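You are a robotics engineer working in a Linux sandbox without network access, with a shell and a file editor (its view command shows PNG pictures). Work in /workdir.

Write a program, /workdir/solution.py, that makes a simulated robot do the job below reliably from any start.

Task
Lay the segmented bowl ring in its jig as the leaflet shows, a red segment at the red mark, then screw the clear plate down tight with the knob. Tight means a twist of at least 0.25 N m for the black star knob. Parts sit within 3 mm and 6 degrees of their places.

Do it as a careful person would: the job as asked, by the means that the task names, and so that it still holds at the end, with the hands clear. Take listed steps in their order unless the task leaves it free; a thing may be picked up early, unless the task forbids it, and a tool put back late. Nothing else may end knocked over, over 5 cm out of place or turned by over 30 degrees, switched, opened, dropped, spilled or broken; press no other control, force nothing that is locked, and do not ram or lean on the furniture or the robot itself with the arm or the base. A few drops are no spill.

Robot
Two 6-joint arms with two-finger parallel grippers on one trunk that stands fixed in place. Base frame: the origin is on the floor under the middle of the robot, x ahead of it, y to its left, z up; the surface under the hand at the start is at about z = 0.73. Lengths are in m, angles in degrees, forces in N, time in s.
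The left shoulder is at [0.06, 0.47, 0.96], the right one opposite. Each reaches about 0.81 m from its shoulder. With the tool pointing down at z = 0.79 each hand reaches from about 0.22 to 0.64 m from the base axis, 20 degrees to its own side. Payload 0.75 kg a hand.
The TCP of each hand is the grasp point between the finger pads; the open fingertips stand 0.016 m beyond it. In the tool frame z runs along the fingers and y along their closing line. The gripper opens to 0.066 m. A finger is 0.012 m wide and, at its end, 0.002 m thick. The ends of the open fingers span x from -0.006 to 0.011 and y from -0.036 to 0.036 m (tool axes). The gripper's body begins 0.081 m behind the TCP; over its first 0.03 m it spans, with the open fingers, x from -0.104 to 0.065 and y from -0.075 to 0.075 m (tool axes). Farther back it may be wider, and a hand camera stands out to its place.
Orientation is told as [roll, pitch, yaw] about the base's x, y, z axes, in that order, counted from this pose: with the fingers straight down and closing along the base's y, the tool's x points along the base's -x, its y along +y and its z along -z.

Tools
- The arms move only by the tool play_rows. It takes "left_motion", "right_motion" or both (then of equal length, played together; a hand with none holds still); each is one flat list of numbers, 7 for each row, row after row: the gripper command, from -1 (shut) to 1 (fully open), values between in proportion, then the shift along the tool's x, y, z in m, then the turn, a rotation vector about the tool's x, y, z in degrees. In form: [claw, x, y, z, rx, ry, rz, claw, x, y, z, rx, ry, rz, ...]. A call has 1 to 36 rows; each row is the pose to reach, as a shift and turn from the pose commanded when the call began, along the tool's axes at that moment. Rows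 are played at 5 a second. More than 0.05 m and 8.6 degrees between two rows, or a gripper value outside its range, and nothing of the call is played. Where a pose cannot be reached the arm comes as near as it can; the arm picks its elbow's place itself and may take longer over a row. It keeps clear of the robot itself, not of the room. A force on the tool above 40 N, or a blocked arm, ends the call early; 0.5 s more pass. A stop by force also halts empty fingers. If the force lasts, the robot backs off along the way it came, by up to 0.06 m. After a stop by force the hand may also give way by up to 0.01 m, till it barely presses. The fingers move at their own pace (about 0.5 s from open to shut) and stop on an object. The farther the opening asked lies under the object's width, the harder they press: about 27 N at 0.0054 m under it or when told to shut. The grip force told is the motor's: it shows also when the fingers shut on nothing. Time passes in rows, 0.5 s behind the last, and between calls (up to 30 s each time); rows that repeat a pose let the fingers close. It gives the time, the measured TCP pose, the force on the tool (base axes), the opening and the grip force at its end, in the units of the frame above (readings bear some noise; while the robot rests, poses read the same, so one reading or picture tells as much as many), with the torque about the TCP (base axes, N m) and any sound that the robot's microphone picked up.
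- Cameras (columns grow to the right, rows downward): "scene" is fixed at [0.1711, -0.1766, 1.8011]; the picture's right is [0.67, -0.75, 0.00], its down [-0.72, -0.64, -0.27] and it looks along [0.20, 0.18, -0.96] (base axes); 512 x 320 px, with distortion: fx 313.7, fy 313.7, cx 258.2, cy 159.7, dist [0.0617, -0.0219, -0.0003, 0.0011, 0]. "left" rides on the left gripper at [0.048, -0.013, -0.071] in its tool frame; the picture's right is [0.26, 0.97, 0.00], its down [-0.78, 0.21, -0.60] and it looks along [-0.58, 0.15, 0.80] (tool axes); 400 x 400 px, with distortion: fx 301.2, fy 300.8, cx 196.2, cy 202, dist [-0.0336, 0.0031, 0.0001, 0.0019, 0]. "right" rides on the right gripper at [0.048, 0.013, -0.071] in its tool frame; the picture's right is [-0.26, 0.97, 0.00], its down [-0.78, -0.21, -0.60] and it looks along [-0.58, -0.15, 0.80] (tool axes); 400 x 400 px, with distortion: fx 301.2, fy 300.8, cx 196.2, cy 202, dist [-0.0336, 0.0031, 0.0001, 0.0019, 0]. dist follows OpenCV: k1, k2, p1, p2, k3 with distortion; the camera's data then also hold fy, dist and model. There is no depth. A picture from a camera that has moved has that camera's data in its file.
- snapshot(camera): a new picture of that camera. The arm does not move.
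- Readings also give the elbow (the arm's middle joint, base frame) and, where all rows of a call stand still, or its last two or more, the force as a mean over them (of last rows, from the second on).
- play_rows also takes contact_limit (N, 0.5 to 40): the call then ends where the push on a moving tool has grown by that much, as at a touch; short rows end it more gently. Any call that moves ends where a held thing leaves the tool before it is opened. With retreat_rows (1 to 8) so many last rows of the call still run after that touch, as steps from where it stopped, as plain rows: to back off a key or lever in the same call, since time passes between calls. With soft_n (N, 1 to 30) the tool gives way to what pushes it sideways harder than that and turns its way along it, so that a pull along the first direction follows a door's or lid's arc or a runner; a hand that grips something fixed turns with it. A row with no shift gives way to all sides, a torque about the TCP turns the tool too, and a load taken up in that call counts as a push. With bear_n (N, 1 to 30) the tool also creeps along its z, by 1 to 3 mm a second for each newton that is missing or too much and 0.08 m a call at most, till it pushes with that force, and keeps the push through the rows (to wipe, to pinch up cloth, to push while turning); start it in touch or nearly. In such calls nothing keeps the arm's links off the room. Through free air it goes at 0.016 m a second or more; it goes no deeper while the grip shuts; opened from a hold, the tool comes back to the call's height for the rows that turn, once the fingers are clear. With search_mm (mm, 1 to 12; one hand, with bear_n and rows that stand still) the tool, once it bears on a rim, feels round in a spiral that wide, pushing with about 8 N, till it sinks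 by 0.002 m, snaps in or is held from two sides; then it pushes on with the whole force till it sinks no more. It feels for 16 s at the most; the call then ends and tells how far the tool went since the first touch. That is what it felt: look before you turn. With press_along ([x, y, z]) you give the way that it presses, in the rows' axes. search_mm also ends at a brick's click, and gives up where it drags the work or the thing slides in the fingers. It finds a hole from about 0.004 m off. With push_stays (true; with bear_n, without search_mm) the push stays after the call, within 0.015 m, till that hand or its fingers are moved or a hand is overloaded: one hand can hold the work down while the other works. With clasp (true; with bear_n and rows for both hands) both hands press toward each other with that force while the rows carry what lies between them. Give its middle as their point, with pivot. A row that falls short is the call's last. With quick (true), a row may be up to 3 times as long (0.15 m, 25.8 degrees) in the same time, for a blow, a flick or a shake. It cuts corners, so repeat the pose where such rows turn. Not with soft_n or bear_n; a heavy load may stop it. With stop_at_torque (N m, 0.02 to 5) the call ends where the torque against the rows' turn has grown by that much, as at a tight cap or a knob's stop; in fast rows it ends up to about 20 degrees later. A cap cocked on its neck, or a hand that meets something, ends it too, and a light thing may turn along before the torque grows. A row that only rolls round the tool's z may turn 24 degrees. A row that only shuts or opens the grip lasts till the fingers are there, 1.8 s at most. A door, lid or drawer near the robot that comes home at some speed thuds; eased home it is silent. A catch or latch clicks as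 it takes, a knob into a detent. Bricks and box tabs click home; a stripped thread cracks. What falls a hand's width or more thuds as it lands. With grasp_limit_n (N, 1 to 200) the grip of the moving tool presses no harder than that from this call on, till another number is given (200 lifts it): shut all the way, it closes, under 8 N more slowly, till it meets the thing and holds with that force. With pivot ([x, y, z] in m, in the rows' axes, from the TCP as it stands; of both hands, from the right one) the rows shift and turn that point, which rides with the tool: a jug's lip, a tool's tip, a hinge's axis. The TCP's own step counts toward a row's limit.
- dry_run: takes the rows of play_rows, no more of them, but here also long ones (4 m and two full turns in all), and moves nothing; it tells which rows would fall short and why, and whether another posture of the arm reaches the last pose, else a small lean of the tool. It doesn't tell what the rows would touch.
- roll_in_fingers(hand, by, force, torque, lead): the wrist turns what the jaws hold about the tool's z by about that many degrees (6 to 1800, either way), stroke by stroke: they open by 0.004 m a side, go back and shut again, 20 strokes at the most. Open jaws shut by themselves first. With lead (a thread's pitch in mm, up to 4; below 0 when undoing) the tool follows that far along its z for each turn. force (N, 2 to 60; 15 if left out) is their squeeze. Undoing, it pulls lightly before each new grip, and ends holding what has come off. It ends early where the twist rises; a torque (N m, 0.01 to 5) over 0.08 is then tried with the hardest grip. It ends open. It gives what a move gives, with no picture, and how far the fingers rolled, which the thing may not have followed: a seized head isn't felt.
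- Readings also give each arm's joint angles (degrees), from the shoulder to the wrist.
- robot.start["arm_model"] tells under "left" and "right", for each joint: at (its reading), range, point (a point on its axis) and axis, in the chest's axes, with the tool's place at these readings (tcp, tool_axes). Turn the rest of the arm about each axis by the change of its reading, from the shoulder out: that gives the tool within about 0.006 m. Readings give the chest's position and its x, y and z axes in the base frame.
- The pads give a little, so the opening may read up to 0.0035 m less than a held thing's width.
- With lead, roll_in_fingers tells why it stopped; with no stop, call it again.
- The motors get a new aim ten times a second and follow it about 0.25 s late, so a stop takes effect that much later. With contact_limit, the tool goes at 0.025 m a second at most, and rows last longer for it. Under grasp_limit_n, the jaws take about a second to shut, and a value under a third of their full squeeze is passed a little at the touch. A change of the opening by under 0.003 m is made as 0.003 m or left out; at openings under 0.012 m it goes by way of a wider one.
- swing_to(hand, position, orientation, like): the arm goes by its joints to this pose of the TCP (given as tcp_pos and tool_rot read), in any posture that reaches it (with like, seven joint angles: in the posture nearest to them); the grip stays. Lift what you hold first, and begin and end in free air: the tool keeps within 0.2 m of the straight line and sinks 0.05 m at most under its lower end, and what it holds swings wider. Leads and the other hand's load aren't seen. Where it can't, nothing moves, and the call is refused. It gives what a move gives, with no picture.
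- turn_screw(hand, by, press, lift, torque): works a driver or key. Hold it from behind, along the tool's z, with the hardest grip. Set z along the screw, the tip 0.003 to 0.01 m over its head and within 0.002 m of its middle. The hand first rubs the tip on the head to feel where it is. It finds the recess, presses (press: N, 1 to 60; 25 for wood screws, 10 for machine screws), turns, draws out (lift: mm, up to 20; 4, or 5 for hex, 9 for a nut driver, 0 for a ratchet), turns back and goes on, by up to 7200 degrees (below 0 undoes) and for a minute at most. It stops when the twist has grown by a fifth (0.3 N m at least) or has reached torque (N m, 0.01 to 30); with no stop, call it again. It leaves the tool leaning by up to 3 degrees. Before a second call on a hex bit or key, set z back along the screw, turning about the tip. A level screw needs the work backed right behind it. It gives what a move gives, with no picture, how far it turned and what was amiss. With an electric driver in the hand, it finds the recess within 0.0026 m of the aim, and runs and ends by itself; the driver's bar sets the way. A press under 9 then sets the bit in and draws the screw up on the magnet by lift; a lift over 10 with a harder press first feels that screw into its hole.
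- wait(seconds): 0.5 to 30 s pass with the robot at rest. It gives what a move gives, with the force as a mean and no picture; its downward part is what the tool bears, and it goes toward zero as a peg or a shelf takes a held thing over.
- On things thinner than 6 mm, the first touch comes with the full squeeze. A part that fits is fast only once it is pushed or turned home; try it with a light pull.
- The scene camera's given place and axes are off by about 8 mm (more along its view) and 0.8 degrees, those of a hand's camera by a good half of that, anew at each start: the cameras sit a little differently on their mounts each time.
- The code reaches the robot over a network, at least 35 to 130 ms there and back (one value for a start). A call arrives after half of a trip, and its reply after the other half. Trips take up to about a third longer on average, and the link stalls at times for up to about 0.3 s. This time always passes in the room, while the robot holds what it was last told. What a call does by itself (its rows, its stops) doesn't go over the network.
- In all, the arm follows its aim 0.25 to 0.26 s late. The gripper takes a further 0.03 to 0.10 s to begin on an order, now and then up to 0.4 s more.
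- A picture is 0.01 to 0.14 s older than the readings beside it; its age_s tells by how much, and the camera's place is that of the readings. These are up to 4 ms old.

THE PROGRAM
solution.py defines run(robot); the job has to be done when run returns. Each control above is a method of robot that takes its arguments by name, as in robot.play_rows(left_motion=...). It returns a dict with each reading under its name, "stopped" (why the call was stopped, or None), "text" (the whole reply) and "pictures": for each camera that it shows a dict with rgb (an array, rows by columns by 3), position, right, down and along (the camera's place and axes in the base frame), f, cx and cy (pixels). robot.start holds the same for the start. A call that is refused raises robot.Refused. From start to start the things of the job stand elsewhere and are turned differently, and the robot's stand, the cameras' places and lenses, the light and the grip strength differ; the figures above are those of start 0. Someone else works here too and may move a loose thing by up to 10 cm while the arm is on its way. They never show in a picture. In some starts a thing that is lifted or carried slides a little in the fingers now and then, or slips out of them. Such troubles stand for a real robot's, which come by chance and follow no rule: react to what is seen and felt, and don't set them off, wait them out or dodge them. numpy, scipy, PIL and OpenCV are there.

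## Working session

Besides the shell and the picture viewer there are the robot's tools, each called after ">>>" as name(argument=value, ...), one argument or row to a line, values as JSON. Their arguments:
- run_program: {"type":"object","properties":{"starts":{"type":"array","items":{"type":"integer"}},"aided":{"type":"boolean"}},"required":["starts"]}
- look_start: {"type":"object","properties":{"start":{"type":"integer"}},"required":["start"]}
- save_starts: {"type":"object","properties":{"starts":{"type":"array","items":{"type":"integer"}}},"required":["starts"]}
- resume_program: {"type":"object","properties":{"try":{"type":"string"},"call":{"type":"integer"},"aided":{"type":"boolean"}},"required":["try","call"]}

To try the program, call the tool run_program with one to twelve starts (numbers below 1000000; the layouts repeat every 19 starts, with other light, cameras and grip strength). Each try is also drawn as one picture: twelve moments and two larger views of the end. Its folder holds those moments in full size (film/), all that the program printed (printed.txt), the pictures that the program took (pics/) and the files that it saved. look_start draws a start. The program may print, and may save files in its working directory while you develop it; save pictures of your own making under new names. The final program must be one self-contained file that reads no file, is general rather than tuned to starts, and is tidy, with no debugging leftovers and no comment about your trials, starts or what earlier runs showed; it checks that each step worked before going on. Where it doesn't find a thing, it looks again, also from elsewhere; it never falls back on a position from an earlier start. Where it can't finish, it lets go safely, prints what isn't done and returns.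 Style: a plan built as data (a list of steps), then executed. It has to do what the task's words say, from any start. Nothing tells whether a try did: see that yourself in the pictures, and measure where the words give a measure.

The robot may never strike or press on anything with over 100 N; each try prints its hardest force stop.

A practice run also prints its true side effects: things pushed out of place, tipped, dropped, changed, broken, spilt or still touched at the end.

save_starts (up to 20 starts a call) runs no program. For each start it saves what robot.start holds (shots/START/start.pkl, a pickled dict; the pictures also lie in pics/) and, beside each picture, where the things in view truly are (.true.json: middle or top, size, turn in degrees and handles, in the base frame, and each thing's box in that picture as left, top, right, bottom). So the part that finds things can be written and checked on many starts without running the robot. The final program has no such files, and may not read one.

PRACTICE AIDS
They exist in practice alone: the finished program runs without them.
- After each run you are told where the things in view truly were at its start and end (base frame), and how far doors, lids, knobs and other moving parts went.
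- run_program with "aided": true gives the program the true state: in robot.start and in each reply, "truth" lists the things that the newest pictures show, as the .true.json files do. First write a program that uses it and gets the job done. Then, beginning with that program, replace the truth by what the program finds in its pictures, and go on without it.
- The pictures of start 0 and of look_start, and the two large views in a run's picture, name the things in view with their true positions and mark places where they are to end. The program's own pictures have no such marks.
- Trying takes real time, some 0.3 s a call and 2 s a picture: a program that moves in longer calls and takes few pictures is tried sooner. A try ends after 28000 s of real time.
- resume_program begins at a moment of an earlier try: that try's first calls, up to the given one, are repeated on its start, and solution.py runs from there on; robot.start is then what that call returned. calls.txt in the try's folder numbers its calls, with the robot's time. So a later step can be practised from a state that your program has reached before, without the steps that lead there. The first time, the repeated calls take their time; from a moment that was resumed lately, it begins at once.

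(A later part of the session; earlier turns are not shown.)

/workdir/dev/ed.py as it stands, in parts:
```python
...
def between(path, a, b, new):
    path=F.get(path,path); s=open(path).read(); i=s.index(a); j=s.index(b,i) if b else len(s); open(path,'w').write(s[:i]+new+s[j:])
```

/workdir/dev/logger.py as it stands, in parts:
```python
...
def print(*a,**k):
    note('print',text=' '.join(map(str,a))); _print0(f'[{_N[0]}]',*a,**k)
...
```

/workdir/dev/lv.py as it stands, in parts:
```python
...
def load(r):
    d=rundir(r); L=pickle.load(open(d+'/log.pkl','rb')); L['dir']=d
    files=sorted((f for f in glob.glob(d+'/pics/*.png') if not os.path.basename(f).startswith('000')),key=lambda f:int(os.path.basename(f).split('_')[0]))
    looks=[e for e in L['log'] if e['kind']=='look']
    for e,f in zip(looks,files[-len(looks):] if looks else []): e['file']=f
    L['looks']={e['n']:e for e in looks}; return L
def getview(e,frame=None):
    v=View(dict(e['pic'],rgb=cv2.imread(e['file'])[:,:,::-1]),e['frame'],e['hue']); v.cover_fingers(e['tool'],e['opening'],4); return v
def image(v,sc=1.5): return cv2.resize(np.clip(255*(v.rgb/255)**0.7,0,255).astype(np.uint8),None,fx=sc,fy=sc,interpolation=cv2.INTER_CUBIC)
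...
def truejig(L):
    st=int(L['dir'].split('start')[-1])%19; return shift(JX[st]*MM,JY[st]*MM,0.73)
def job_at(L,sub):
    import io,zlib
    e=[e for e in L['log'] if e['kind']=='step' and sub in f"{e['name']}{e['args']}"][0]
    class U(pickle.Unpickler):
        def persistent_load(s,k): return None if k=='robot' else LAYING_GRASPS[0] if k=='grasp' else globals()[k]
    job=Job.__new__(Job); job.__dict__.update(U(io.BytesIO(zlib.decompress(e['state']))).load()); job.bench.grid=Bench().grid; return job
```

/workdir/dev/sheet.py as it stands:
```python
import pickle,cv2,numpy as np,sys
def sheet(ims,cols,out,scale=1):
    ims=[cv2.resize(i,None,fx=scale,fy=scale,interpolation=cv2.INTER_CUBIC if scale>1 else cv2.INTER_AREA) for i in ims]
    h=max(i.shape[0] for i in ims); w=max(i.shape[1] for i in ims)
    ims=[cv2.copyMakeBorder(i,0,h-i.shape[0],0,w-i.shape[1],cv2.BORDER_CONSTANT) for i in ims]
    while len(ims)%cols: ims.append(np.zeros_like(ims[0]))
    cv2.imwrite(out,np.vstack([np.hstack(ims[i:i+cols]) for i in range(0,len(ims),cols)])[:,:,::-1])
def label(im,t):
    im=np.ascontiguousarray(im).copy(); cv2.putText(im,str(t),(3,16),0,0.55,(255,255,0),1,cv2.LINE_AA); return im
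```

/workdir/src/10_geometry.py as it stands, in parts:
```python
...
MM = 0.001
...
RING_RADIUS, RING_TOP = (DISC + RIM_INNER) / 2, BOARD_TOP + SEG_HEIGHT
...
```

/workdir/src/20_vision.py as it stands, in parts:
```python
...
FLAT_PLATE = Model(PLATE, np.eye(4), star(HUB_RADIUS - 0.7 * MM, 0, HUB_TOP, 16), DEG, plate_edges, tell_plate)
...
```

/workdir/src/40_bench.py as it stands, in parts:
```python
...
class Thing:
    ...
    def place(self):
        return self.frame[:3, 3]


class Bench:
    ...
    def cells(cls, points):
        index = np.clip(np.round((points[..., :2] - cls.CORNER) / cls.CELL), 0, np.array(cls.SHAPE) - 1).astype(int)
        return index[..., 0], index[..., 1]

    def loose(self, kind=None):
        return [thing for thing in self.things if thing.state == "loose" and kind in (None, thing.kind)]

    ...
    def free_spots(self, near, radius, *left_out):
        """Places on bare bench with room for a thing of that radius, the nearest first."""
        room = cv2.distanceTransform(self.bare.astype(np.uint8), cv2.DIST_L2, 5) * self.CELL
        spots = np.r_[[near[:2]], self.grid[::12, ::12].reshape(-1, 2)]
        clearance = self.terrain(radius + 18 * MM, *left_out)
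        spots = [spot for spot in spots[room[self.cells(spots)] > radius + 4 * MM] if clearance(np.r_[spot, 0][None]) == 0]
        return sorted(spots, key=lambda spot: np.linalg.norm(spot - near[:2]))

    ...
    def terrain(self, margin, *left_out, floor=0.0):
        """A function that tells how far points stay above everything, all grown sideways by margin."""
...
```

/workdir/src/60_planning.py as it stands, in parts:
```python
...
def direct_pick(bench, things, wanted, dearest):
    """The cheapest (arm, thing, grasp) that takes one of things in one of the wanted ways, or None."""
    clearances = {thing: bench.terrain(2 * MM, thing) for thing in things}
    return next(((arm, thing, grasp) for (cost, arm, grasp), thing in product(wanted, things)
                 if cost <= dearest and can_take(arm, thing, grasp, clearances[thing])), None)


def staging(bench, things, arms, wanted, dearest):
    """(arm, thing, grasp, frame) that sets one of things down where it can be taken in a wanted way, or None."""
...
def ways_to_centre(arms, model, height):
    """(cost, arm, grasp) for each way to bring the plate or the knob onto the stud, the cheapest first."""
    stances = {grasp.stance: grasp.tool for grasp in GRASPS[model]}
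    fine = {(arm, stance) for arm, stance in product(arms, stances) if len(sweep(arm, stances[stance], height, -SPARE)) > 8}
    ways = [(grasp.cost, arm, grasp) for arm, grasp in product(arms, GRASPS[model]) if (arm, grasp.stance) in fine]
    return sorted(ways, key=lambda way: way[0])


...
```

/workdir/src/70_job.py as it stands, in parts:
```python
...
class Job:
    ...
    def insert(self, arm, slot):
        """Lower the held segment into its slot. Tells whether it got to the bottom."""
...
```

```bash
cd /workdir; cat build.sh; cat dev/logger.py; cat dev/lv.py; cat dev/ed.py; cat dev/resume.py; ls dev; ls
```

```text
#!/bin/bash
# usage: build.sh [final | extra dev files...]
cd /workdir
if [ "$1" = final ]; then cat src/*.py > solution.py; else cat src/*.py "$@" dev/logger.py > solution.py; fi
python3 -c "import ast;ast.parse(open('solution.py').read())" && wc -l solution.py


# ================= DEV LOGGER =================
import pickle as _pk, sys as _sys, traceback as _tb, time as _time
LOG=[]; _N=[0]; _T=[0.]
def _who(k=2,n=4):
    f=_sys._getframe(k); o=[]
    while f and len(o)<n:
        if not f.f_code.co_name.startswith(('_','<')): o.append(f.f_code.co_name)
        f=f.f_back
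    return '<'.join(o)
def note(kind,**k): LOG.append(dict(kind=kind,n=_N[0],t=_T[0],**k))
class _Proxy:
    def __init__(s,r): s._r=r; s.start=r.start; s.Refused=r.Refused
    def __getattr__(s,name):
        def _call(**k):
            r=getattr(s._r,name)(**k); _N[0]+=1; _T[0]=r.get('t',_T[0])
            d={a:b for a,b in r.items() if a not in('pictures','text','truth')}
            d['pictures']={c:{a:b for a,b in p.items() if a!='rgb'} for c,p in r.get('pictures',{}).items()}
            if name=='snapshot': d['truth']=r.get('truth')
            note('call',name=name,args=k,r=d,who=_who(2,6)); return r
        return _call
_look0=Arm.look
def _look(s):
    v=_look0(s); v.n=_N[0]
    note('look',arm=s.side,who=_who(),frame=v.frame,tool=s.tool,q=s.q,opening=s.opening,hue=s.bench_hue,cal=s.cal.values.copy(),mount=s.cal.mount,pic=LOG[-1]['r']['pictures'][s.side],truth=LOG[-1]['r']['truth'],
         things=[(t.kind,t.frame.copy(),t.state) for t in s.bench.things],in_hand=s.in_hand if s.thing else None)
    return v
Arm.look=_look
_follow0=Arm.follow
def _follow(s,path,*a,**k):
    q0=s.q; r='exc'
    try: r=_follow0(s,path,*a,**k)
    finally: note('follow',arm=s.side,who=_who(),q0=q0,goal=path[-1],q=s.q,command=s.command,lag=s.lag.copy(),stop=r,miss=gap(s.tool@shift(*FINGERTIP),s.cal.tool(path[-1])@shift(*FINGERTIP)),tool=s.tool)
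    return r
Arm.follow=_follow
_fit0=fit_body
def fit_body(view,edges_of,guess,prior,reaches,blockers=()):
    f=_fit0(view,edges_of,guess,prior,reaches,blockers); w=_who()
    if not w.startswith('find_') or f.share>0.5:
        note('fit',who=w,view=getattr(view,'n',0),vframe=view.frame,body=getattr(edges_of,'__qualname__','').split('.')[0],guess=guess,prior=prior,reaches=reaches,frame=f.frame,cov=f.covariance,hits=f.hits,share=f.share,pts=(lambda X:view.project(X[view.shows(X,blockers)]).astype(np.float32))(carry(f.frame,edges_of(carry(inverse(f.frame),view.eye))[0])))
    return f
_print0=print
def print(*a,**k):
    note('print',text=' '.join(map(str,a))); _print0(f'[{_N[0]}]',*a,**k)
def debug(*a): note('print',text=' '.join(map(str,a)))
import io as _io, zlib as _zl
def _shared():
    d={k:v for k,v in globals().items() if isinstance(v,(type,Model)) and getattr(v,'__module__',None) in (Job.__module__,None) and not k.startswith('_')}
    return d
class _Pk(_pk.Pickler):
    def persistent_id(s,o):
        if isinstance(o,_Proxy): return 'robot'
        if isinstance(o,Grasp): return 'grasp'
        if isinstance(o,(type,Model)): return next((k for k,v in _shared().items() if v is o),None)
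def _dump(job):
    b=_io.BytesIO(); grid=job.bench.grid; job.bench.grid=None
    try: _Pk(b,2).dump(job.__dict__)
    finally: job.bench.grid=grid
    return _zl.compress(b.getvalue())
def _restore(job,data,robot):
    class U(_pk.Unpickler):
        def persistent_load(s,k): return robot if k=='robot' else LAYING_GRASPS[0] if k=='grasp' else globals()[k]
    job.__dict__.update(U(_io.BytesIO(_zl.decompress(data))).load()); job.bench.grid=Bench().grid
_attempt0=Job.attempt
def _attempt(s,action,*a):
    try: note('step',name=action.__name__,args=a,state=_dump(s))
    except Exception as e: _print0('no checkpoint',e)
    return _attempt0(s,action,*a)
Job.attempt=_attempt
if 'RESUME' in globals():
    def _init(s,robot):
        _restore(s,RESUME[0],robot)
        for a in s.arms:
            o=RESUME[3].get(a.side)
            if o:
                a.read(robot.start); a.in_step=True
                for k in ('command','lag'):
                    if k in o: setattr(a,k,np.array(o[k]))
                if 'jaws' in o: a.jaws=o['jaws']
                if 'cal' in o: a.cal.adopt(np.array(o['cal']))
    Job.__init__=_init
    PLAN=PLAN[next(i for i,p in enumerate(PLAN) if (p[1].__name__,tuple(p[2:]))==RESUME[1]):]; _N[0]=RESUME[2]
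_run0=run
def run(robot):
    np.set_printoptions(suppress=True,linewidth=200,precision=2); t0=_time.process_time()
    try: _run0(_Proxy(robot))
    except Exception: _print0(_tb.format_exc()[-1200:])
    finally:
        _print0('calls',_N[0],'t',_T[0],'cpu',round(_time.process_time()-t0))
        _pk.dump(dict(start={a:b for a,b in robot.start.items() if a!='pictures'},log=LOG),open('log.pkl','wb'))
# log viewer: lv.py RUN [from to] [-p n,n,.. | -p who-substring] [-s scale]
import pickle,sys,glob,os
os.chdir('/workdir/dev')
exec(''.join(open(f).read() for f in sorted(glob.glob('../src/*.py'))))
from sheet import sheet,label
np.set_printoptions(suppress=True,linewidth=220,precision=1)
U=np.array([DEG]*3+[MM]*3)
def rundir(r): return sorted(glob.glob(f'../runs/{r}*'))[-1] if not r.startswith('s') else sorted(glob.glob(f'../runs/*_start{r[1:]}'))[-1]
def load(r):
    d=rundir(r); L=pickle.load(open(d+'/log.pkl','rb')); L['dir']=d
    files=sorted((f for f in glob.glob(d+'/pics/*.png') if not os.path.basename(f).startswith('000')),key=lambda f:int(os.path.basename(f).split('_')[0]))
    looks=[e for e in L['log'] if e['kind']=='look']
    for e,f in zip(looks,files[-len(looks):] if looks else []): e['file']=f
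    L['looks']={e['n']:e for e in looks}; return L
def getview(e,frame=None):
    v=View(dict(e['pic'],rgb=cv2.imread(e['file'])[:,:,::-1]),e['frame'],e['hue']); v.cover_fingers(e['tool'],e['opening'],4); return v
def image(v,sc=1.5): return cv2.resize(np.clip(255*(v.rgb/255)**0.7,0,255).astype(np.uint8),None,fx=sc,fy=sc,interpolation=cv2.INTER_CUBIC)
def dots(im,px,sc,col=(255,0,255),r=11):
    for u in px: cv2.circle(im,tuple(np.round(((u+.5)*sc-.5)*16).astype(int)),r,col,-1,cv2.LINE_AA,4)
    return im
def show(L,ns,sc=1.0,cols=4,out='a.png',marks=True):
    ims=[]
    for n in ns:
        e=L['looks'][n]; im=image(getview(e),sc)
        for f in L['log']:
            if marks and f['kind']=='fit' and f['n']==n: dots(im,f['pts'],sc,(255,0,255) if f['share']>0.66 else (0,255,255))
        ims.append(label(im,f"{n} {e['arm'][0]} {e['who'][:34]}"))
    sheet(ims,min(cols,len(ims)),out)
def line(e):
    k=e['kind']
    if k=='follow': return f"{e['arm'][0]} {e['who'][:38]:38} at {carry(e['tool'],FINGERTIP)/MM} miss {e['miss']/U} {e['stop'] or ''}"
    if k=='fit' and not e['who'].startswith('find_'): return f"  fit {e['body']} {e['who'][:25]} {e['hits']} {e['share']:.2f} d {gap(e['frame'],e['guess'])/U}"
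    if k=='look': return f"{e['arm'][0]} LOOK {e['who']} open {e['opening']*1e3:.1f}"
    if k=='print': return 'PRINT '+e['text']
    if k=='call' and e['name'] not in('snapshot','play_rows'): return 'CALL '+e['name']+' '+str(e['r'].get('stopped'))
if __name__=='__main__':
    a=sys.argv[1:]; L=load(a[0]); opt={a[i]:a[i+1] for i in range(len(a)-1) if a[i] in('-p','-s','-c','-g','-m')}
    nums=[int(x) for x in a[1:3] if x.isdigit()] if len(a)>2 and a[1].isdigit() else []
    lo,hi=nums if len(nums)==2 else (0,10**9)
    if '-p' in opt:
        p=opt['-p']; ns=[int(x) for x in p.split(',')] if p[0].isdigit() else [n for n,e in L['looks'].items() if (p=='all' or p in e['who']) and lo<=n<=hi]
        show(L,ns,float(opt.get('-s',1)),int(opt.get('-c',4)),marks='-m' not in opt); print(ns)
    else:
        for e in L['log']:
            t=line(e)
            if t and lo<=e['n']<=hi and opt.get('-g','') in t: print(e['n'],t)
JX=[465,415,465,515,465,415,515,515,465,465,415,515,415,515,515,515,465,465,515]; JY=[-50,-50,-100,0,-50,-50,-100,0,50,-150,-100,-50,-100,0,0,-150,-150,0,-100]
def truejig(L):
    st=int(L['dir'].split('start')[-1])%19; return shift(JX[st]*MM,JY[st]*MM,0.73)
def job_at(L,sub):
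    import io,zlib
    e=[e for e in L['log'] if e['kind']=='step' and sub in f"{e['name']}{e['args']}"][0]
    class U(pickle.Unpickler):
        def persistent_load(s,k): return None if k=='robot' else LAYING_GRASPS[0] if k=='grasp' else globals()[k]
    job=Job.__new__(Job); job.__dict__.update(U(io.BytesIO(zlib.decompress(e['state']))).load()); job.bench.grid=Bench().grid; return job
import os
os.chdir('/workdir')
F={'geo':'src/10_geometry.py','vis':'src/20_vision.py','kin':'src/30_kinematics.py','bench':'src/40_bench.py','arm':'src/50_arm.py','plan':'src/60_planning.py','job':'src/70_job.py'}
def sub(path, old, new, count=1):
    path=F.get(path,path); s=open(path).read(); assert s.count(old)>=1, (path, old[:60]); open(path,'w').write(s.replace(old,new,count))
def between(path, a, b, new):
    path=F.get(path,path); s=open(path).read(); i=s.index(a); j=s.index(b,i) if b else len(s); open(path,'w').write(s[:i]+new+s[j:])
# resume.py RUN step-substring|callnumber [as-step-name|-] [extra dev files] : builds solution.py for resume_program
import sys,pickle,glob,subprocess
d=sorted(glob.glob(f'/workdir/runs/{sys.argv[1]}*'))[-1]; L=pickle.load(open(d+'/log.pkl','rb'))
over={}
if sys.argv[2].isdigit():
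    n=int(sys.argv[2]); e=[e for e in L['log'] if e['kind']=='step' and e['n']<=n][-1]
    for f in L['log']:
        if e['n']<f['n']<=n:
            if f['kind']=='follow': over.setdefault(f['arm'],{}).update(command=f['command'].tolist(),lag=f['lag'].tolist())
            if f['kind']=='look': over.setdefault(f['arm'],{}).update(cal=f['cal'].tolist())
            if f['kind']=='call' and f['name']=='play_rows':
                for s in ('left','right'):
                    if s+'_motion' in f['args']: over.setdefault(s,{}).update(jaws=(f['args'][s+'_motion'][-7]+1)*0.033)
else:
    e=[e for e in L['log'] if e['kind']=='step' and sys.argv[2] in f"{e['name']}{e['args']}"][0]; n=e['n']
name=(sys.argv[3],()) if len(sys.argv)>3 and sys.argv[3]!='-' else (e['name'],e['args'])
open('/workdir/dev/state.py','w').write(f"\nRESUME=({e['state']!r},{name!r},{n},{over!r})\n")
subprocess.run(['/workdir/build.sh',*sys.argv[4:],'dev/state.py']); print(d.split('/')[-1],'call',n)
a.png
b.png
cams004.pkl
col.pkl
e10.py
e11.py
e2.py
e3.py
e4.py
e5.py
e6.py
e7.py
e8.py
e9.py
ed.py
explib.py
fit2.py
fit3.py
fit4.py
fit5.py
fit6.py
fit7.py
fit8.py
fitjig.py
geo.py
kin.py
lay.py
logger.py
lv.py
mont.py
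poses005.pkl
resume.py
sheet.py
sm.py
state.py
t1.py
t10.py
t11.py
t12.py
t13.py
t14.py
t15.py
t16.py
t2.py
t3.py
t4.py
t5.py
t6.py
t7.py
t8.py
t9.py
build.sh
dev
pics
runs
shots
solution.py
src
start0
```

```bash
cd /workdir && cat dev/t15.py dev/t16.py dev/sm.py; ls runs | tail -15; du -sh runs; df -h . | tail -1
```

```text
from lv import *
ims=[]
for r in sys.argv[1:]:
    L=load(r); job=job_at(L,'lay_plate'); b=job.bench; p=b.loose('plate')[0]
    w=ways_to_centre(job.arms,FLAT_PLATE,RING_TOP); print(r,p.place/MM,sorted({(a.side,round(c,1)) for c,a,g in w}))
    spots=b.free_spots(p.place,p.model.radius,p); print(len(spots))
    im=np.dstack([b.bare*120]*3).astype(np.uint8); t=b.terrain(0).__closure__
    h=[c.cell_contents for c in t if isinstance(c.cell_contents,np.ndarray)][0]; im[...,0]=np.clip(h*4000,0,255)
    for s in spots: cv2.circle(im,tuple(int(v) for v in b.cells(s)[::-1]),2,(0,255,0),-1)
    for a in job.arms:
        c=carry(inverse(a.cal.jig),SHOULDERS[a.side]); cv2.circle(im,tuple(int(v) for v in b.cells(c)[::-1]),int(0.66/b.CELL),(255,255,0))
    ims.append(im[150:520,120:780][::-1,::-1].copy())
sheet(ims,2,'a.png')
# insertion stats: per insert: slot arm tilt, residuals
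from lv import *
import re
tot=wig=0
for d in sorted(sum((glob.glob(f'../runs/{r}*') for r in sys.argv[1:]),[])):
    L=load(os.path.basename(d)); o=[]; cur=None
    for e in L['log']:
        if e['kind']!='print': continue
        t=e['text']; v=re.findall(r'-?\d+\.\d*',t[t.find('['):])
        if t.startswith('slot'): w=t.split(); cur=f"{e['n']}:s{w[1]}{w[2][0]}t{w[4]} {float(v[2]):.1f}"; o.append([cur]); tot+=1
        elif 'wiggled' in t: o[-1].append(f"{float(v[2]):.1f}")
        elif t.startswith(('in ','over')): o.append([t.split()[0]+'('+' '.join('%.1f'%float(x) for x in v[-3:])+')','']) 
        elif t.startswith('plate '): o.append(['plate z'+v[-1],''])
    wig+=sum(len(x)>1 and x[1]!='' for x in o)
    print(d[-7:],' | '.join('>'.join(y for y in x if y) for x in o if len(x)>1))
print(tot,wig)
# compact summary of the debug prints
from lv import *
import re
for r in sys.argv[1:]:
    L=load(r); print(r,' | '.join(f"{e['n']} "+re.sub(r'\s+',' ',re.sub(r'(\.\d)\d',r'\1',e['text'])).replace('right','r').replace(' left [','[').replace('tilt ','t') for e in L['log'] if e['kind']=='print' and 'seated' not in e['text']))
024_start23
024_start24
024_start25
024_start27
024_start28
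025_start19
025_start20
025_start22
025_start25
025_start28
025_start30
025_start31
025_start32
025_start33
025_start34
1.2G	runs
/dev/vda        252G  2.7G   79G   4% /
```

```bash
cd /workdir && python3 dev/t15.py 025_start30 2>&1 | tail -20
```

```text
025_start30 [102.9 332.1  -0.3] [('right', np.float64(0.5)), ('right', np.float64(1.1)), ('right', np.float64(1.3)), ('right', np.float64(1.9)), ('right', np.float64(3.0)), ('right', np.float64(4.3)), ('right', np.float64(5.3)), ('right', np.float64(5.9))]
122
```

View /workdir/dev/a.png

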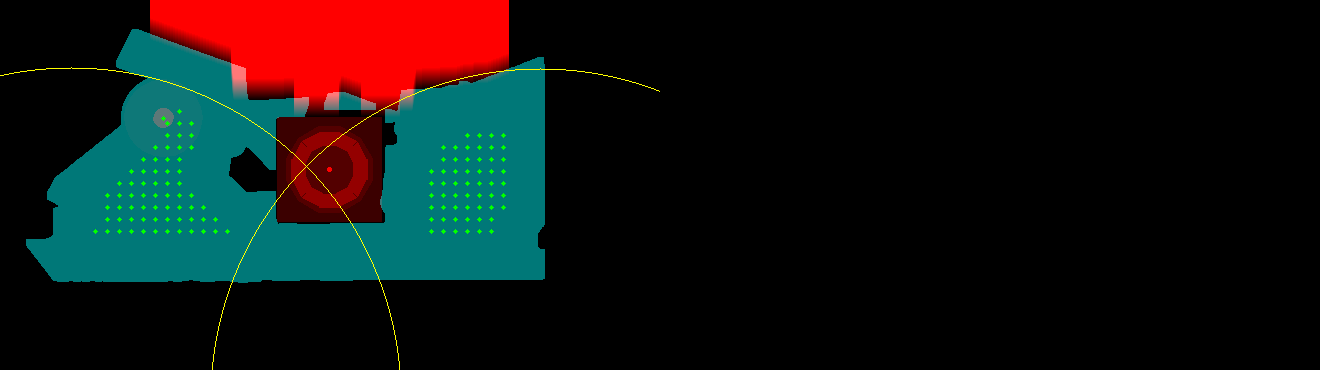

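```bash
cd /workdir && cat > dev/t17.py <<'E'
from lv import *
for d in sorted(glob.glob('../runs/025*')+glob.glob('../runs/024*')):
    r=os.path.basename(d); L=load(r)
    try: job=job_at(L,'lay_plate')
    except Exception as e: continue
    b=job.bench; x=b.grid[:,0,0]; y=b.grid[0,:,1]
    first=np.where(b.bare,x[:,None],np.nan); f=[np.nanmin(first[:,np.argmin(abs(y-v))]) if b.bare[:,np.argmin(abs(y-v))].any() else np.nan for v in (-.3,-.15,0,.15,.3)]
    print(r,truejig(L)[:2,3],np.array(f)/MM, b.loose('plate')[0].place[:2]/MM if b.loose('plate') else None)
E
python3 dev/t17.py
```

```text
024_start19 [ 0.5 -0.1] [-218. -218. -220. -212. -222.] [ 67.3 253.2]
024_start20 [ 0.4 -0.1] [-220. -220. -220. -220. -224.] [130.  300.9]
024_start22 [0.5 0. ] [-220. -222. -222. -222. -222.] [ 51.5 235.1]
024_start23 [ 0.5 -0.1] [-222. -222. -222. -220. -218.] [ 79.6 248.6]
024_start24 [ 0.4 -0.1] [-218. -220. -222. -220. -220.] None
024_start25 [ 0.5 -0.1] [-222. -222. -222. -214. -224.] [ 81.9 271.6]
024_start27 [0.5 0.1] [-220. -226. -222. -220. -208.] [100.7 270.3]
024_start28 [ 0.5 -0.1] [-220. -220. -220. -222. -224.] [ 69.3 250.6]
025_start19 [ 0.5 -0.1] [-218. -218. -220. -214. -222.] [ 66.4 253.8]
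025_start20 [ 0.4 -0.1] [-218. -220. -178. -220. -222.] [130.6 300.9]
025_start22 [0.5 0. ] [-222. -222. -222. -220. -222.] [ 52.4 236. ]
025_start25 [ 0.5 -0.1] [-220. -220. -220. -220. -220.] [ 84.6 271.9]
025_start28 [ 0.5 -0.1] [-218. -218. -220. -220. -222.] [ 71.5 250.5]
025_start30 [ 0.5 -0.1] [-220. -220. -222. -224. -224.] [102.9 332.1]
025_start31 [ 0.4 -0.1] [-220. -220. -222. -216. -222.] [119.2 245. ]
025_start32 [0.5 0. ] [-222. -220. -220. -220. -220.] [ 95.  293.7]
025_start33 [0.5 0. ] [-220. -224. -222. -222. -222.] [ 47.5 194.7]
025_start34 [ 0.5 -0.1] [-220. -220. -220. -220. -222.] [ 67.8 238.5]
```

```bash
cd /workdir && python3 - <<'E'
import sys; sys.path.insert(0,'dev')
from ed import *
between('bench','    def free_spots','    def leaflet','''    def free_spots(self, near, radius, *left_out):
        """Places on bare bench with room for a thing of that radius, the nearest first.

        A wide thing may overhang the bench's front edge as long as its middle is well borne.
        """
        in_front = (np.cumsum(self.bare, axis=0) == 0) & self.bare.any(axis=0)
        borne, room = (cv2.distanceTransform(mask.astype(np.uint8), cv2.DIST_L2, 5) * self.CELL
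                       for mask in (self.bare, self.bare | in_front))
        spots = np.r_[[near[:2]], self.grid[::6, ::6].reshape(-1, 2)]
        spots = spots[((borne > 23 * MM) & (room > radius + 4 * MM))[self.cells(spots)]]
        clearance = self.terrain(max(radius + 10 * MM, 42 * MM), *left_out)
        spots = [spot for spot in spots if clearance(np.r_[spot, 0][None]) == 0]
        return sorted(spots, key=lambda spot: np.linalg.norm(spot - near[:2]))

''')
E
cat > dev/t18.py <<'E'
from lv import *
import time
for r in sys.argv[1:]:
    L=load(r); job=job_at(L,'lay_plate'); b=job.bench; things=b.loose('plate')
    w=ways_to_centre(job.arms,FLAT_PLATE,RING_TOP); c=w[0][0]; t=time.time()
    for name,f in [('direct',lambda:direct_pick(b,things,w,c+3)),('stage',lambda:staging(b,things,job.arms,w,c+.7)),('directany',lambda:direct_pick(b,things,w,np.inf)),('stage3',lambda:staging(b,things,job.arms,w,c+3.1)),('stageany',lambda:staging(b,things,job.arms,w,np.inf))]:
        p=f()
        if p: print(r,name,p[0].side,round(p[2].cost,1),p[3][:2,3]/MM if len(p)>3 else '',round(time.time()-t,1),'cheapest',round(c,1)); break
    else: print(r,'none',time.time()-t)
E
python3 dev/t18.py 025_start30 025_start25 025_start34 025_start32 025_start28
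```

```text
025_start30 stage left 0.0 [-184.  156.] 1.4 cheapest 0.5
025_start25 stage left 0.5 [-160.  180.] 2.1 cheapest 0.0
025_start34 stage left 1.1 [-124.  204.] 1.5 cheapest 0.0
025_start32 direct left 3.0  0.0 cheapest 3.0
025_start28 stage left 0.1 [-76. 204.] 1.1 cheapest 0.0
```

```bash
cd /workdir && python3 dev/t16.py 025; python3 dev/lv.py 025_start25 355 400 | cut -c1-170
```

```text
start19 over(-0.7 -0.1 1.9) | in(-0.3 0.4 -2.8) | plate z36.57 | over(-0.2 0.2 4.0) | in(-0.9 -0.4 0.2)
start20 283:s1rt0 5.1>5.1>0.5 | over(-1.2 0.6 2.1) | in(-1.1 0.6 -3.4) | plate z37.57 | over(-0.8 -0.6 3.4) | in(-0.3 1.1 -1.3)
start22 189:s7lt0 4.1>3.4>-0.1 | over(-0.6 1.3 1.7) | in(-1.2 -0.2 -3.6) | plate z36.44 | over(0.2 0.8 4.4) | in(-0.1 -0.3 -2.2)
start25 205:s7rt14 3.5>-0.3 | 282:s3rt0 5.5>5.6>3.9 | 365:s1rt0 7.1>7.2>7.2 | 374:s1rt0 7.7>7.8>7.1 | 383:s1rt0 6.6>6.9>6.5 | over(-0.1 -0.1 1.9) | in(0.2 0.8 -1.9) | plate z37.51 | over(0.2 0.8 4.0) | in(-0.4 0.7 -1.2)
start28 over(-0.7 -1.0 2.9) | in(0.8 0.4 -2.1) | plate z37.61 | over(-0.1 -0.7 2.0) | in(-0.0 -0.3 0.4)
start30 201:s7lt0 4.7>5.1>1.5 | 247:s9lt0 4.0>1.7 | 283:s3rt0 3.1>2.7 | 359:s1rt0 6.4>6.2>6.0 | 368:s1rt0 7.6>7.3>7.4 | 377:s1rt0 6.2>6.2>6.5
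start31 over(0.5 0.3 4.4) | in(0.3 0.9 -3.0) | plate z37.6 | over(0.0 -0.1 5.0) | in(0.7 0.5 0.2)
start32 164:s2rt0 2.9>3.3>-0.2 | over(-0.8 1.0 2.0) | in(-0.1 -0.0 -2.4) | plate z36.67 | over(-1.3 -0.7 -0.3) | in(-0.3 -0.7 -2.0)
start33 249:s3rt0 3.6>0.3 | over(-0.5 0.9 2.4) | in(-0.2 0.5 -1.8) | plate z36.57 | over(-0.3 0.2 1.0) | in(-0.4 0.1 -2.1)
start34 103:s8rt0 4.1>4.0>0.3 | 123:s6rt0 4.3>0.3 | 330:s1rt0 3.6>3.8>0.5 | over(0.9 0.3 6.7) | in(-0.1 -0.1 -2.0) | plate z37.45 | over(-0.1 -0.3 4.5) | in(-0.1 0.8 -1.0)
127 18
355 r glide<pick<fetch<lay                   at [-122.6  182.4   30.1] miss [-0.1  0.1  0.1 -1.2 -0.4 -0.1] 
356 r glide<pick<fetch<lay                   at [-121.4  183.     9.9] miss [-0.  -0.  -0.   0.   0.2 -1.2] 
358 r rise<pick<fetch<lay                    at [-121.3  182.    34.1] miss [-0.8  0.3 -0.  -0.4 -1.3 -7.8] 
359 r LOOK pick<fetch<lay<attempt open 24.8
359   fit segment_edges check_hold<pick<fetch<lay 37 0.71 d [ 0.  -0.2  0.   0.2  0.2  0.8]
360 r travel<insert<lay<attempt              at [-56.6 -39.3  56.5] miss [-0.3  0.  -0.3  0.5 -2.6 -2.3] 
361 r LOOK insert<lay<attempt<run open 24.8
361   fit segment_edges check_hold<insert<lay<att 34 0.65 d [-0.  -0.3  0.   0.4  0.2 -0.4]
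361   fit segment_edges check_hold<insert<lay<att 30 0.58 d [ 0.  -0.3 -0.1  1.2 -0.1 -1.8]
361   fit segment_edges check_hold<insert<lay<att 30 0.58 d [ 0.  -0.3 -0.1  1.8 -0.2 -4.2]
361   fit segment_edges check_hold<insert<lay<att 44 0.96 d [ 0.1 -1.9 -0.7  1.2  0.9 -1.7]
361   fit jig_edges sight_jig<insert<lay<atte 71 0.97 d [ 0.1 -0.1 -0.1  0.1  0.4  0.6]
361   fit jig_edges sight_jig<insert<lay<atte 71 0.97 d [ 0.   0.  -0.   0.1  0.3  0.4]
362 r glide<insert<lay<attempt               at [-56.  -34.9  49.8] miss [-0.   0.   0.1  0.6  0.4  0.4] 
363 r glide<insert<lay<attempt               at [-56.5 -35.1  33.9] miss [ 0.1 -0.1  0.1  0.2  0.2  1.5] 
364 r glide<insert<lay<attempt               at [-50.7 -31.4  32.7] miss [ 0.  -0.1 -0.   0.8  0.9  1.3] 
365 r glide<insert<lay<attempt               at [-50.5 -31.6  30.4] miss [ 0.2 -0.3 -0.1  0.9  0.8  8.1] 
365 PRINT slot 1 right tilt 0 left [0.88 0.74 7.06]
366 r glide<insert<lay<attempt               at [-50.6 -31.4  30.6] miss [ 0.2 -0.2 -0.   0.8  0.9  8.2] 
366 PRINT   wiggled [0.77 0.9  7.24]
367 r glide<insert<lay<attempt               at [-50.5 -31.3  30.6] miss [ 0.1 -0.2  0.   0.9  1.   8.3] 
367 PRINT   wiggled [0.88 1.02 7.25]
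368 r rise<insert<lay<attempt                at [-51.4 -32.1  60.5] miss [-0.1  0.1 -0.  -0.9 -0.8 -0.1] 
369 r travel<insert<lay<attempt              at [-57.2 -35.1  56.4] miss [ 0.1 -0.   0.  -0.5  0.6 -0.5] 
370 r LOOK insert<lay<attempt<run open 24.8
370   fit segment_edges check_hold<insert<lay<att 42 0.95 d [-0.  -0.1 -0.   0.   0.  -0.1]
370   fit jig_edges sight_jig<insert<lay<atte 66 1.00 d [-0.1 -0.1  0.   0.1  0.1  0.5]
370   fit jig_edges sight_jig<insert<lay<atte 66 1.00 d [-0.   0.   0.   0.   0.1  0.1]
371 r glide<insert<lay<attempt               at [-57.1 -35.   48.8] miss [ 0.2 -0.1  0.1 -0.4  0.6 -0.1] 
372 r glide<insert<lay<attempt               at [-56.4 -34.5  31.9] miss [ 0.2 -0.1  0.1  0.2  1.1 -0.1] 
373 r glide<insert<lay<attempt               at [-50.2 -32.3  31.4] miss [ 0.1  0.  -0.1  1.2  0.3  0.4] 
374 r glide<insert<lay<attempt               at [-49.9 -31.9  30.6] miss [ 0.2 -0.3 -0.2  1.6  0.7  8.7] 
374 PRINT slot 1 right tilt 0 left [1.53 0.65 7.68]
375 r glide<insert<lay<attempt               at [-50.1 -31.9  30.7] miss [ 0.2 -0.4  0.   1.4  0.7  8.8] 
375 PRINT   wiggled [1.3  0.67 7.79]
376 r glide<insert<lay<attempt               at [-51.3 -31.5  30. ] miss [ 0.2 -0.1  0.1  0.2  1.1  8.1] 
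376 PRINT   wiggled [0.15 1.06 7.07]
377 r rise<insert<lay<attempt                at [-51.3 -31.2  59. ] miss [-0.1  0.  -0.   0.   0.3 -1. ] 
378 r travel<insert<lay<attempt              at [-57.8 -36.1  57. ] miss [ 0.1  0.1  0.  -1.2 -0.4  0.2] 
379 r LOOK insert<lay<attempt<run open 24.8
379   fit segment_edges check_hold<insert<lay<att 41 0.93 d [-0.  -0.1 -0.  -0.1 -0.   0. ]
379   fit jig_edges sight_jig<insert<lay<atte 67 1.00 d [ 0.  -0.   0.   0.3  0.3  0.4]
379   fit jig_edges sight_jig<insert<lay<atte 65 0.96 d [ 0.   0.  -0.   0.2  0.3  0.3]
380 r glide<insert<lay<attempt               at [-57.5 -35.5  47.9] miss [ 0.2  0.1  0.1 -1.1 -0.1 -1.2] 
381 r glide<insert<lay<attempt               at [-56.8 -35.2  31.1] miss [ 0.1  0.1  0.2 -0.3  0.3 -1. ] 
382 r glide<insert<lay<attempt               at [-51.2 -32.6  29.9] miss [-0.1  0.3  0.1  0.  -0.1 -1.3] 
383 r glide<insert<lay<attempt               at [-50.9 -32.5  29.7] miss [ 0.3 -0.1  0.1  0.4 -0.   7.6] 
383 PRINT slot 1 right tilt 0 left [ 0.32 -0.09  6.59]
384 r glide<insert<lay<attempt               at [-51.  -32.2  30. ] miss [-0.   0.   0.1  0.2  0.3  7.9] 
384 PRINT   wiggled [0.25 0.3  6.9 ]
385 r glide<insert<lay<attempt               at [-51.  -32.   29.7] miss [-0.1 -0.  -0.1  0.2  0.4  7.5] 
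385 PRINT   wiggled [0.24 0.49 6.52]
386 r rise<insert<lay<attempt                at [-50.9 -32.1  60.4] miss [-0.  -0.1 -0.   0.1 -0.1  0.8] 
386 PRINT Trying again: the pale segment does not go into its slot
388 r rise<recover<attempt<run               at [-51.5 -32.8 100.1] miss [-0.2  0.1  0.  -0.4 -0.6 -0.5] 
389 r travel<put_down<recover<attempt        at [-144.9  -37.    47.4] miss [ 0.3 -0.1 -0.3  0.9  0.8  1.6] 
390 r LOOK put_down<recover<attempt<run open 24.8
390   fit segment_edges check_hold<put_down<recov 41 0.91 d [-0.   0.  -0.  -0.2 -0.   0.2]
391 r glide<put_down<recover<attempt         at [-145.5  -38.1   18.3] miss [ 0.   0.1  0.1  0.2 -0.1  0.3] 
392 r glide<put_down<recover<attempt         at [-144.8  -37.4   10. ] miss [ 0.3 -0.2  0.2  0.9  0.5  2.9] 
394 r rise<let_go<put_down<recover           at [-145.3  -38.    43.5] miss [-0.1  0.1 -0.1  0.2 -0.1 -0.9] 
396 r travel<pick<fetch<lay                  at [-147.5  -36.    53.5] miss [ 0.1 -0.1 -0.   0.5 -0.  -0.5] 
397 r LOOK pick<fetch<lay<attempt open 65.8
398 r glide<pick<fetch<lay                   at [-146.9  -34.6   38.9] miss [ 0.1  0.1 -0.2 -0.1 -0.  -0.3] 
399 r glide<pick<fetch<lay                   at [-147.1  -34.8   27.9] miss [ 0.1  0.   0.3 -0.3 -0.2 -0.2] 
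400 r glide<pick<fetch<lay                   at [-146.1  -33.9    8.7] miss [ 0.1  0.1  0.2  0.6  0.7 -0.4] 
```

```bash
cd /workdir && python3 dev/lv.py 025_start25 400 420 | cut -c1-150; python3 - <<'E'
import sys; sys.path.insert(0,'/workdir/dev'); sys.argv=['x']
from lv import *
ims=[]
for r,ns in [('025_start25',[361,379,405]),('025_start30',[355,373,399])]:
    L=load(r)
    for n in ns:
        n=min(L['looks'],key=lambda k:abs(k-n)); e=L['looks'][n]; im=image(getview(e),1.25); ims.append(label(im,f"{r} {n} {e['who'][:12]}"))
sheet(ims,3,'a.png')
E
```

```text
400 r glide<pick<fetch<lay                   at [-146.1  -33.9    8.7] miss [ 0.1  0.1  0.2  0.6  0.7 -0.4] 
402 r rise<pick<fetch<lay                    at [-145.   -32.4   39.8] miss [ 0.   0.   0.2  0.8  1.2 -1.1] 
403 r LOOK pick<fetch<lay<attempt open 24.8
403   fit segment_edges check_hold<pick<fetch<lay 76 0.84 d [ 0.  -0.4  0.1 -0.2  0.1  0.1]
404 r travel<insert<lay<attempt              at [-59.1 -33.3  56.8] miss [-0.2  0.  -0.3  0.2  0.3 -1. ] 
405 r LOOK insert<lay<attempt<run open 24.8
405   fit segment_edges check_hold<insert<lay<att 73 0.80 d [ 0.1 -0.3 -0.  -0.1 -0.1  0.2]
405   fit jig_edges sight_jig<insert<lay<atte 47 0.92 d [ 0.2  0.2 -0.   0.1  0.1 -0.2]
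405   fit jig_edges sight_jig<insert<lay<atte 47 0.94 d [ 0.   0.  -0.   0.1  0.2 -0.2]
406 r glide<insert<lay<attempt               at [-59.4 -34.3  47.7] miss [-0.2  0.2 -0.2 -0.2 -1.1 -2.1] 
407 r glide<insert<lay<attempt               at [-58.7 -33.6  33.9] miss [ 0.1 -0.1 -0.1  0.6 -0.3  1.1] 
408 r glide<insert<lay<attempt               at [-53.5 -29.5  32.8] miss [ 0.  -0.   0.1  0.5  0.8  1. ] 
409 r glide<insert<lay<attempt               at [-53.8 -29.8  23.9] miss [ 0.  -0.   0.   0.2  0.4  1.1] 
409 PRINT slot 1 right tilt 0 left [0.23 0.45 0.07]
411 r rise<let_go<lay<attempt                at [-51.8 -28.7  64.5] miss [ 0.1 -0.3 -0.1  0.8 -0.1  2.7] 
413 r LOOK lay<attempt<run<run open 54.8
413   fit jig_edges sight_jig<lay<attempt<run 77 0.96 d [ 0.1  0.  -0.   0.1 -0.1 -0.3]
413   fit jig_edges sight_jig<lay<attempt<run 79 0.99 d [ 0.   0.  -0.   0.   0.  -0.3]
413   fit segment_edges lay<attempt<run<run 26 1.00 d [-0.1  0.2 -0.   0.5  0.3  0.5]
413 PRINT    seated 26 1.0 [-0.21 -0.04 -0.04  0.    0.59  0.47]
414 r travel<park<pick<fetch                 at [-239.  -376.   245.2] miss [-0.2 -0.3  0.1 -0.6 -1.1  1.5] 
415 l travel<pick<fetch<lay_plate            at [ 85.  272.2  51.5] miss [-0.2  0.1 -0.2  0.5  0.3 -1.4] 
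416 l LOOK pick<fetch<lay_plate<attempt open 65.8
417 l glide<pick<fetch<lay_plate             at [ 84.4 273.1  39.7] miss [ 0.1 -0.2 -0.1  0.2  0.5  1.9] 
418 l glide<pick<fetch<lay_plate             at [ 83.  272.8  25.6] miss [ 0.1  0.2 -0.  -1.2  0.2 -1.3] 
419 l glide<pick<fetch<lay_plate             at [ 84.4 272.4   9.3] miss [-0.  -0.1 -0.   0.3 -0.2  1.5] 
```

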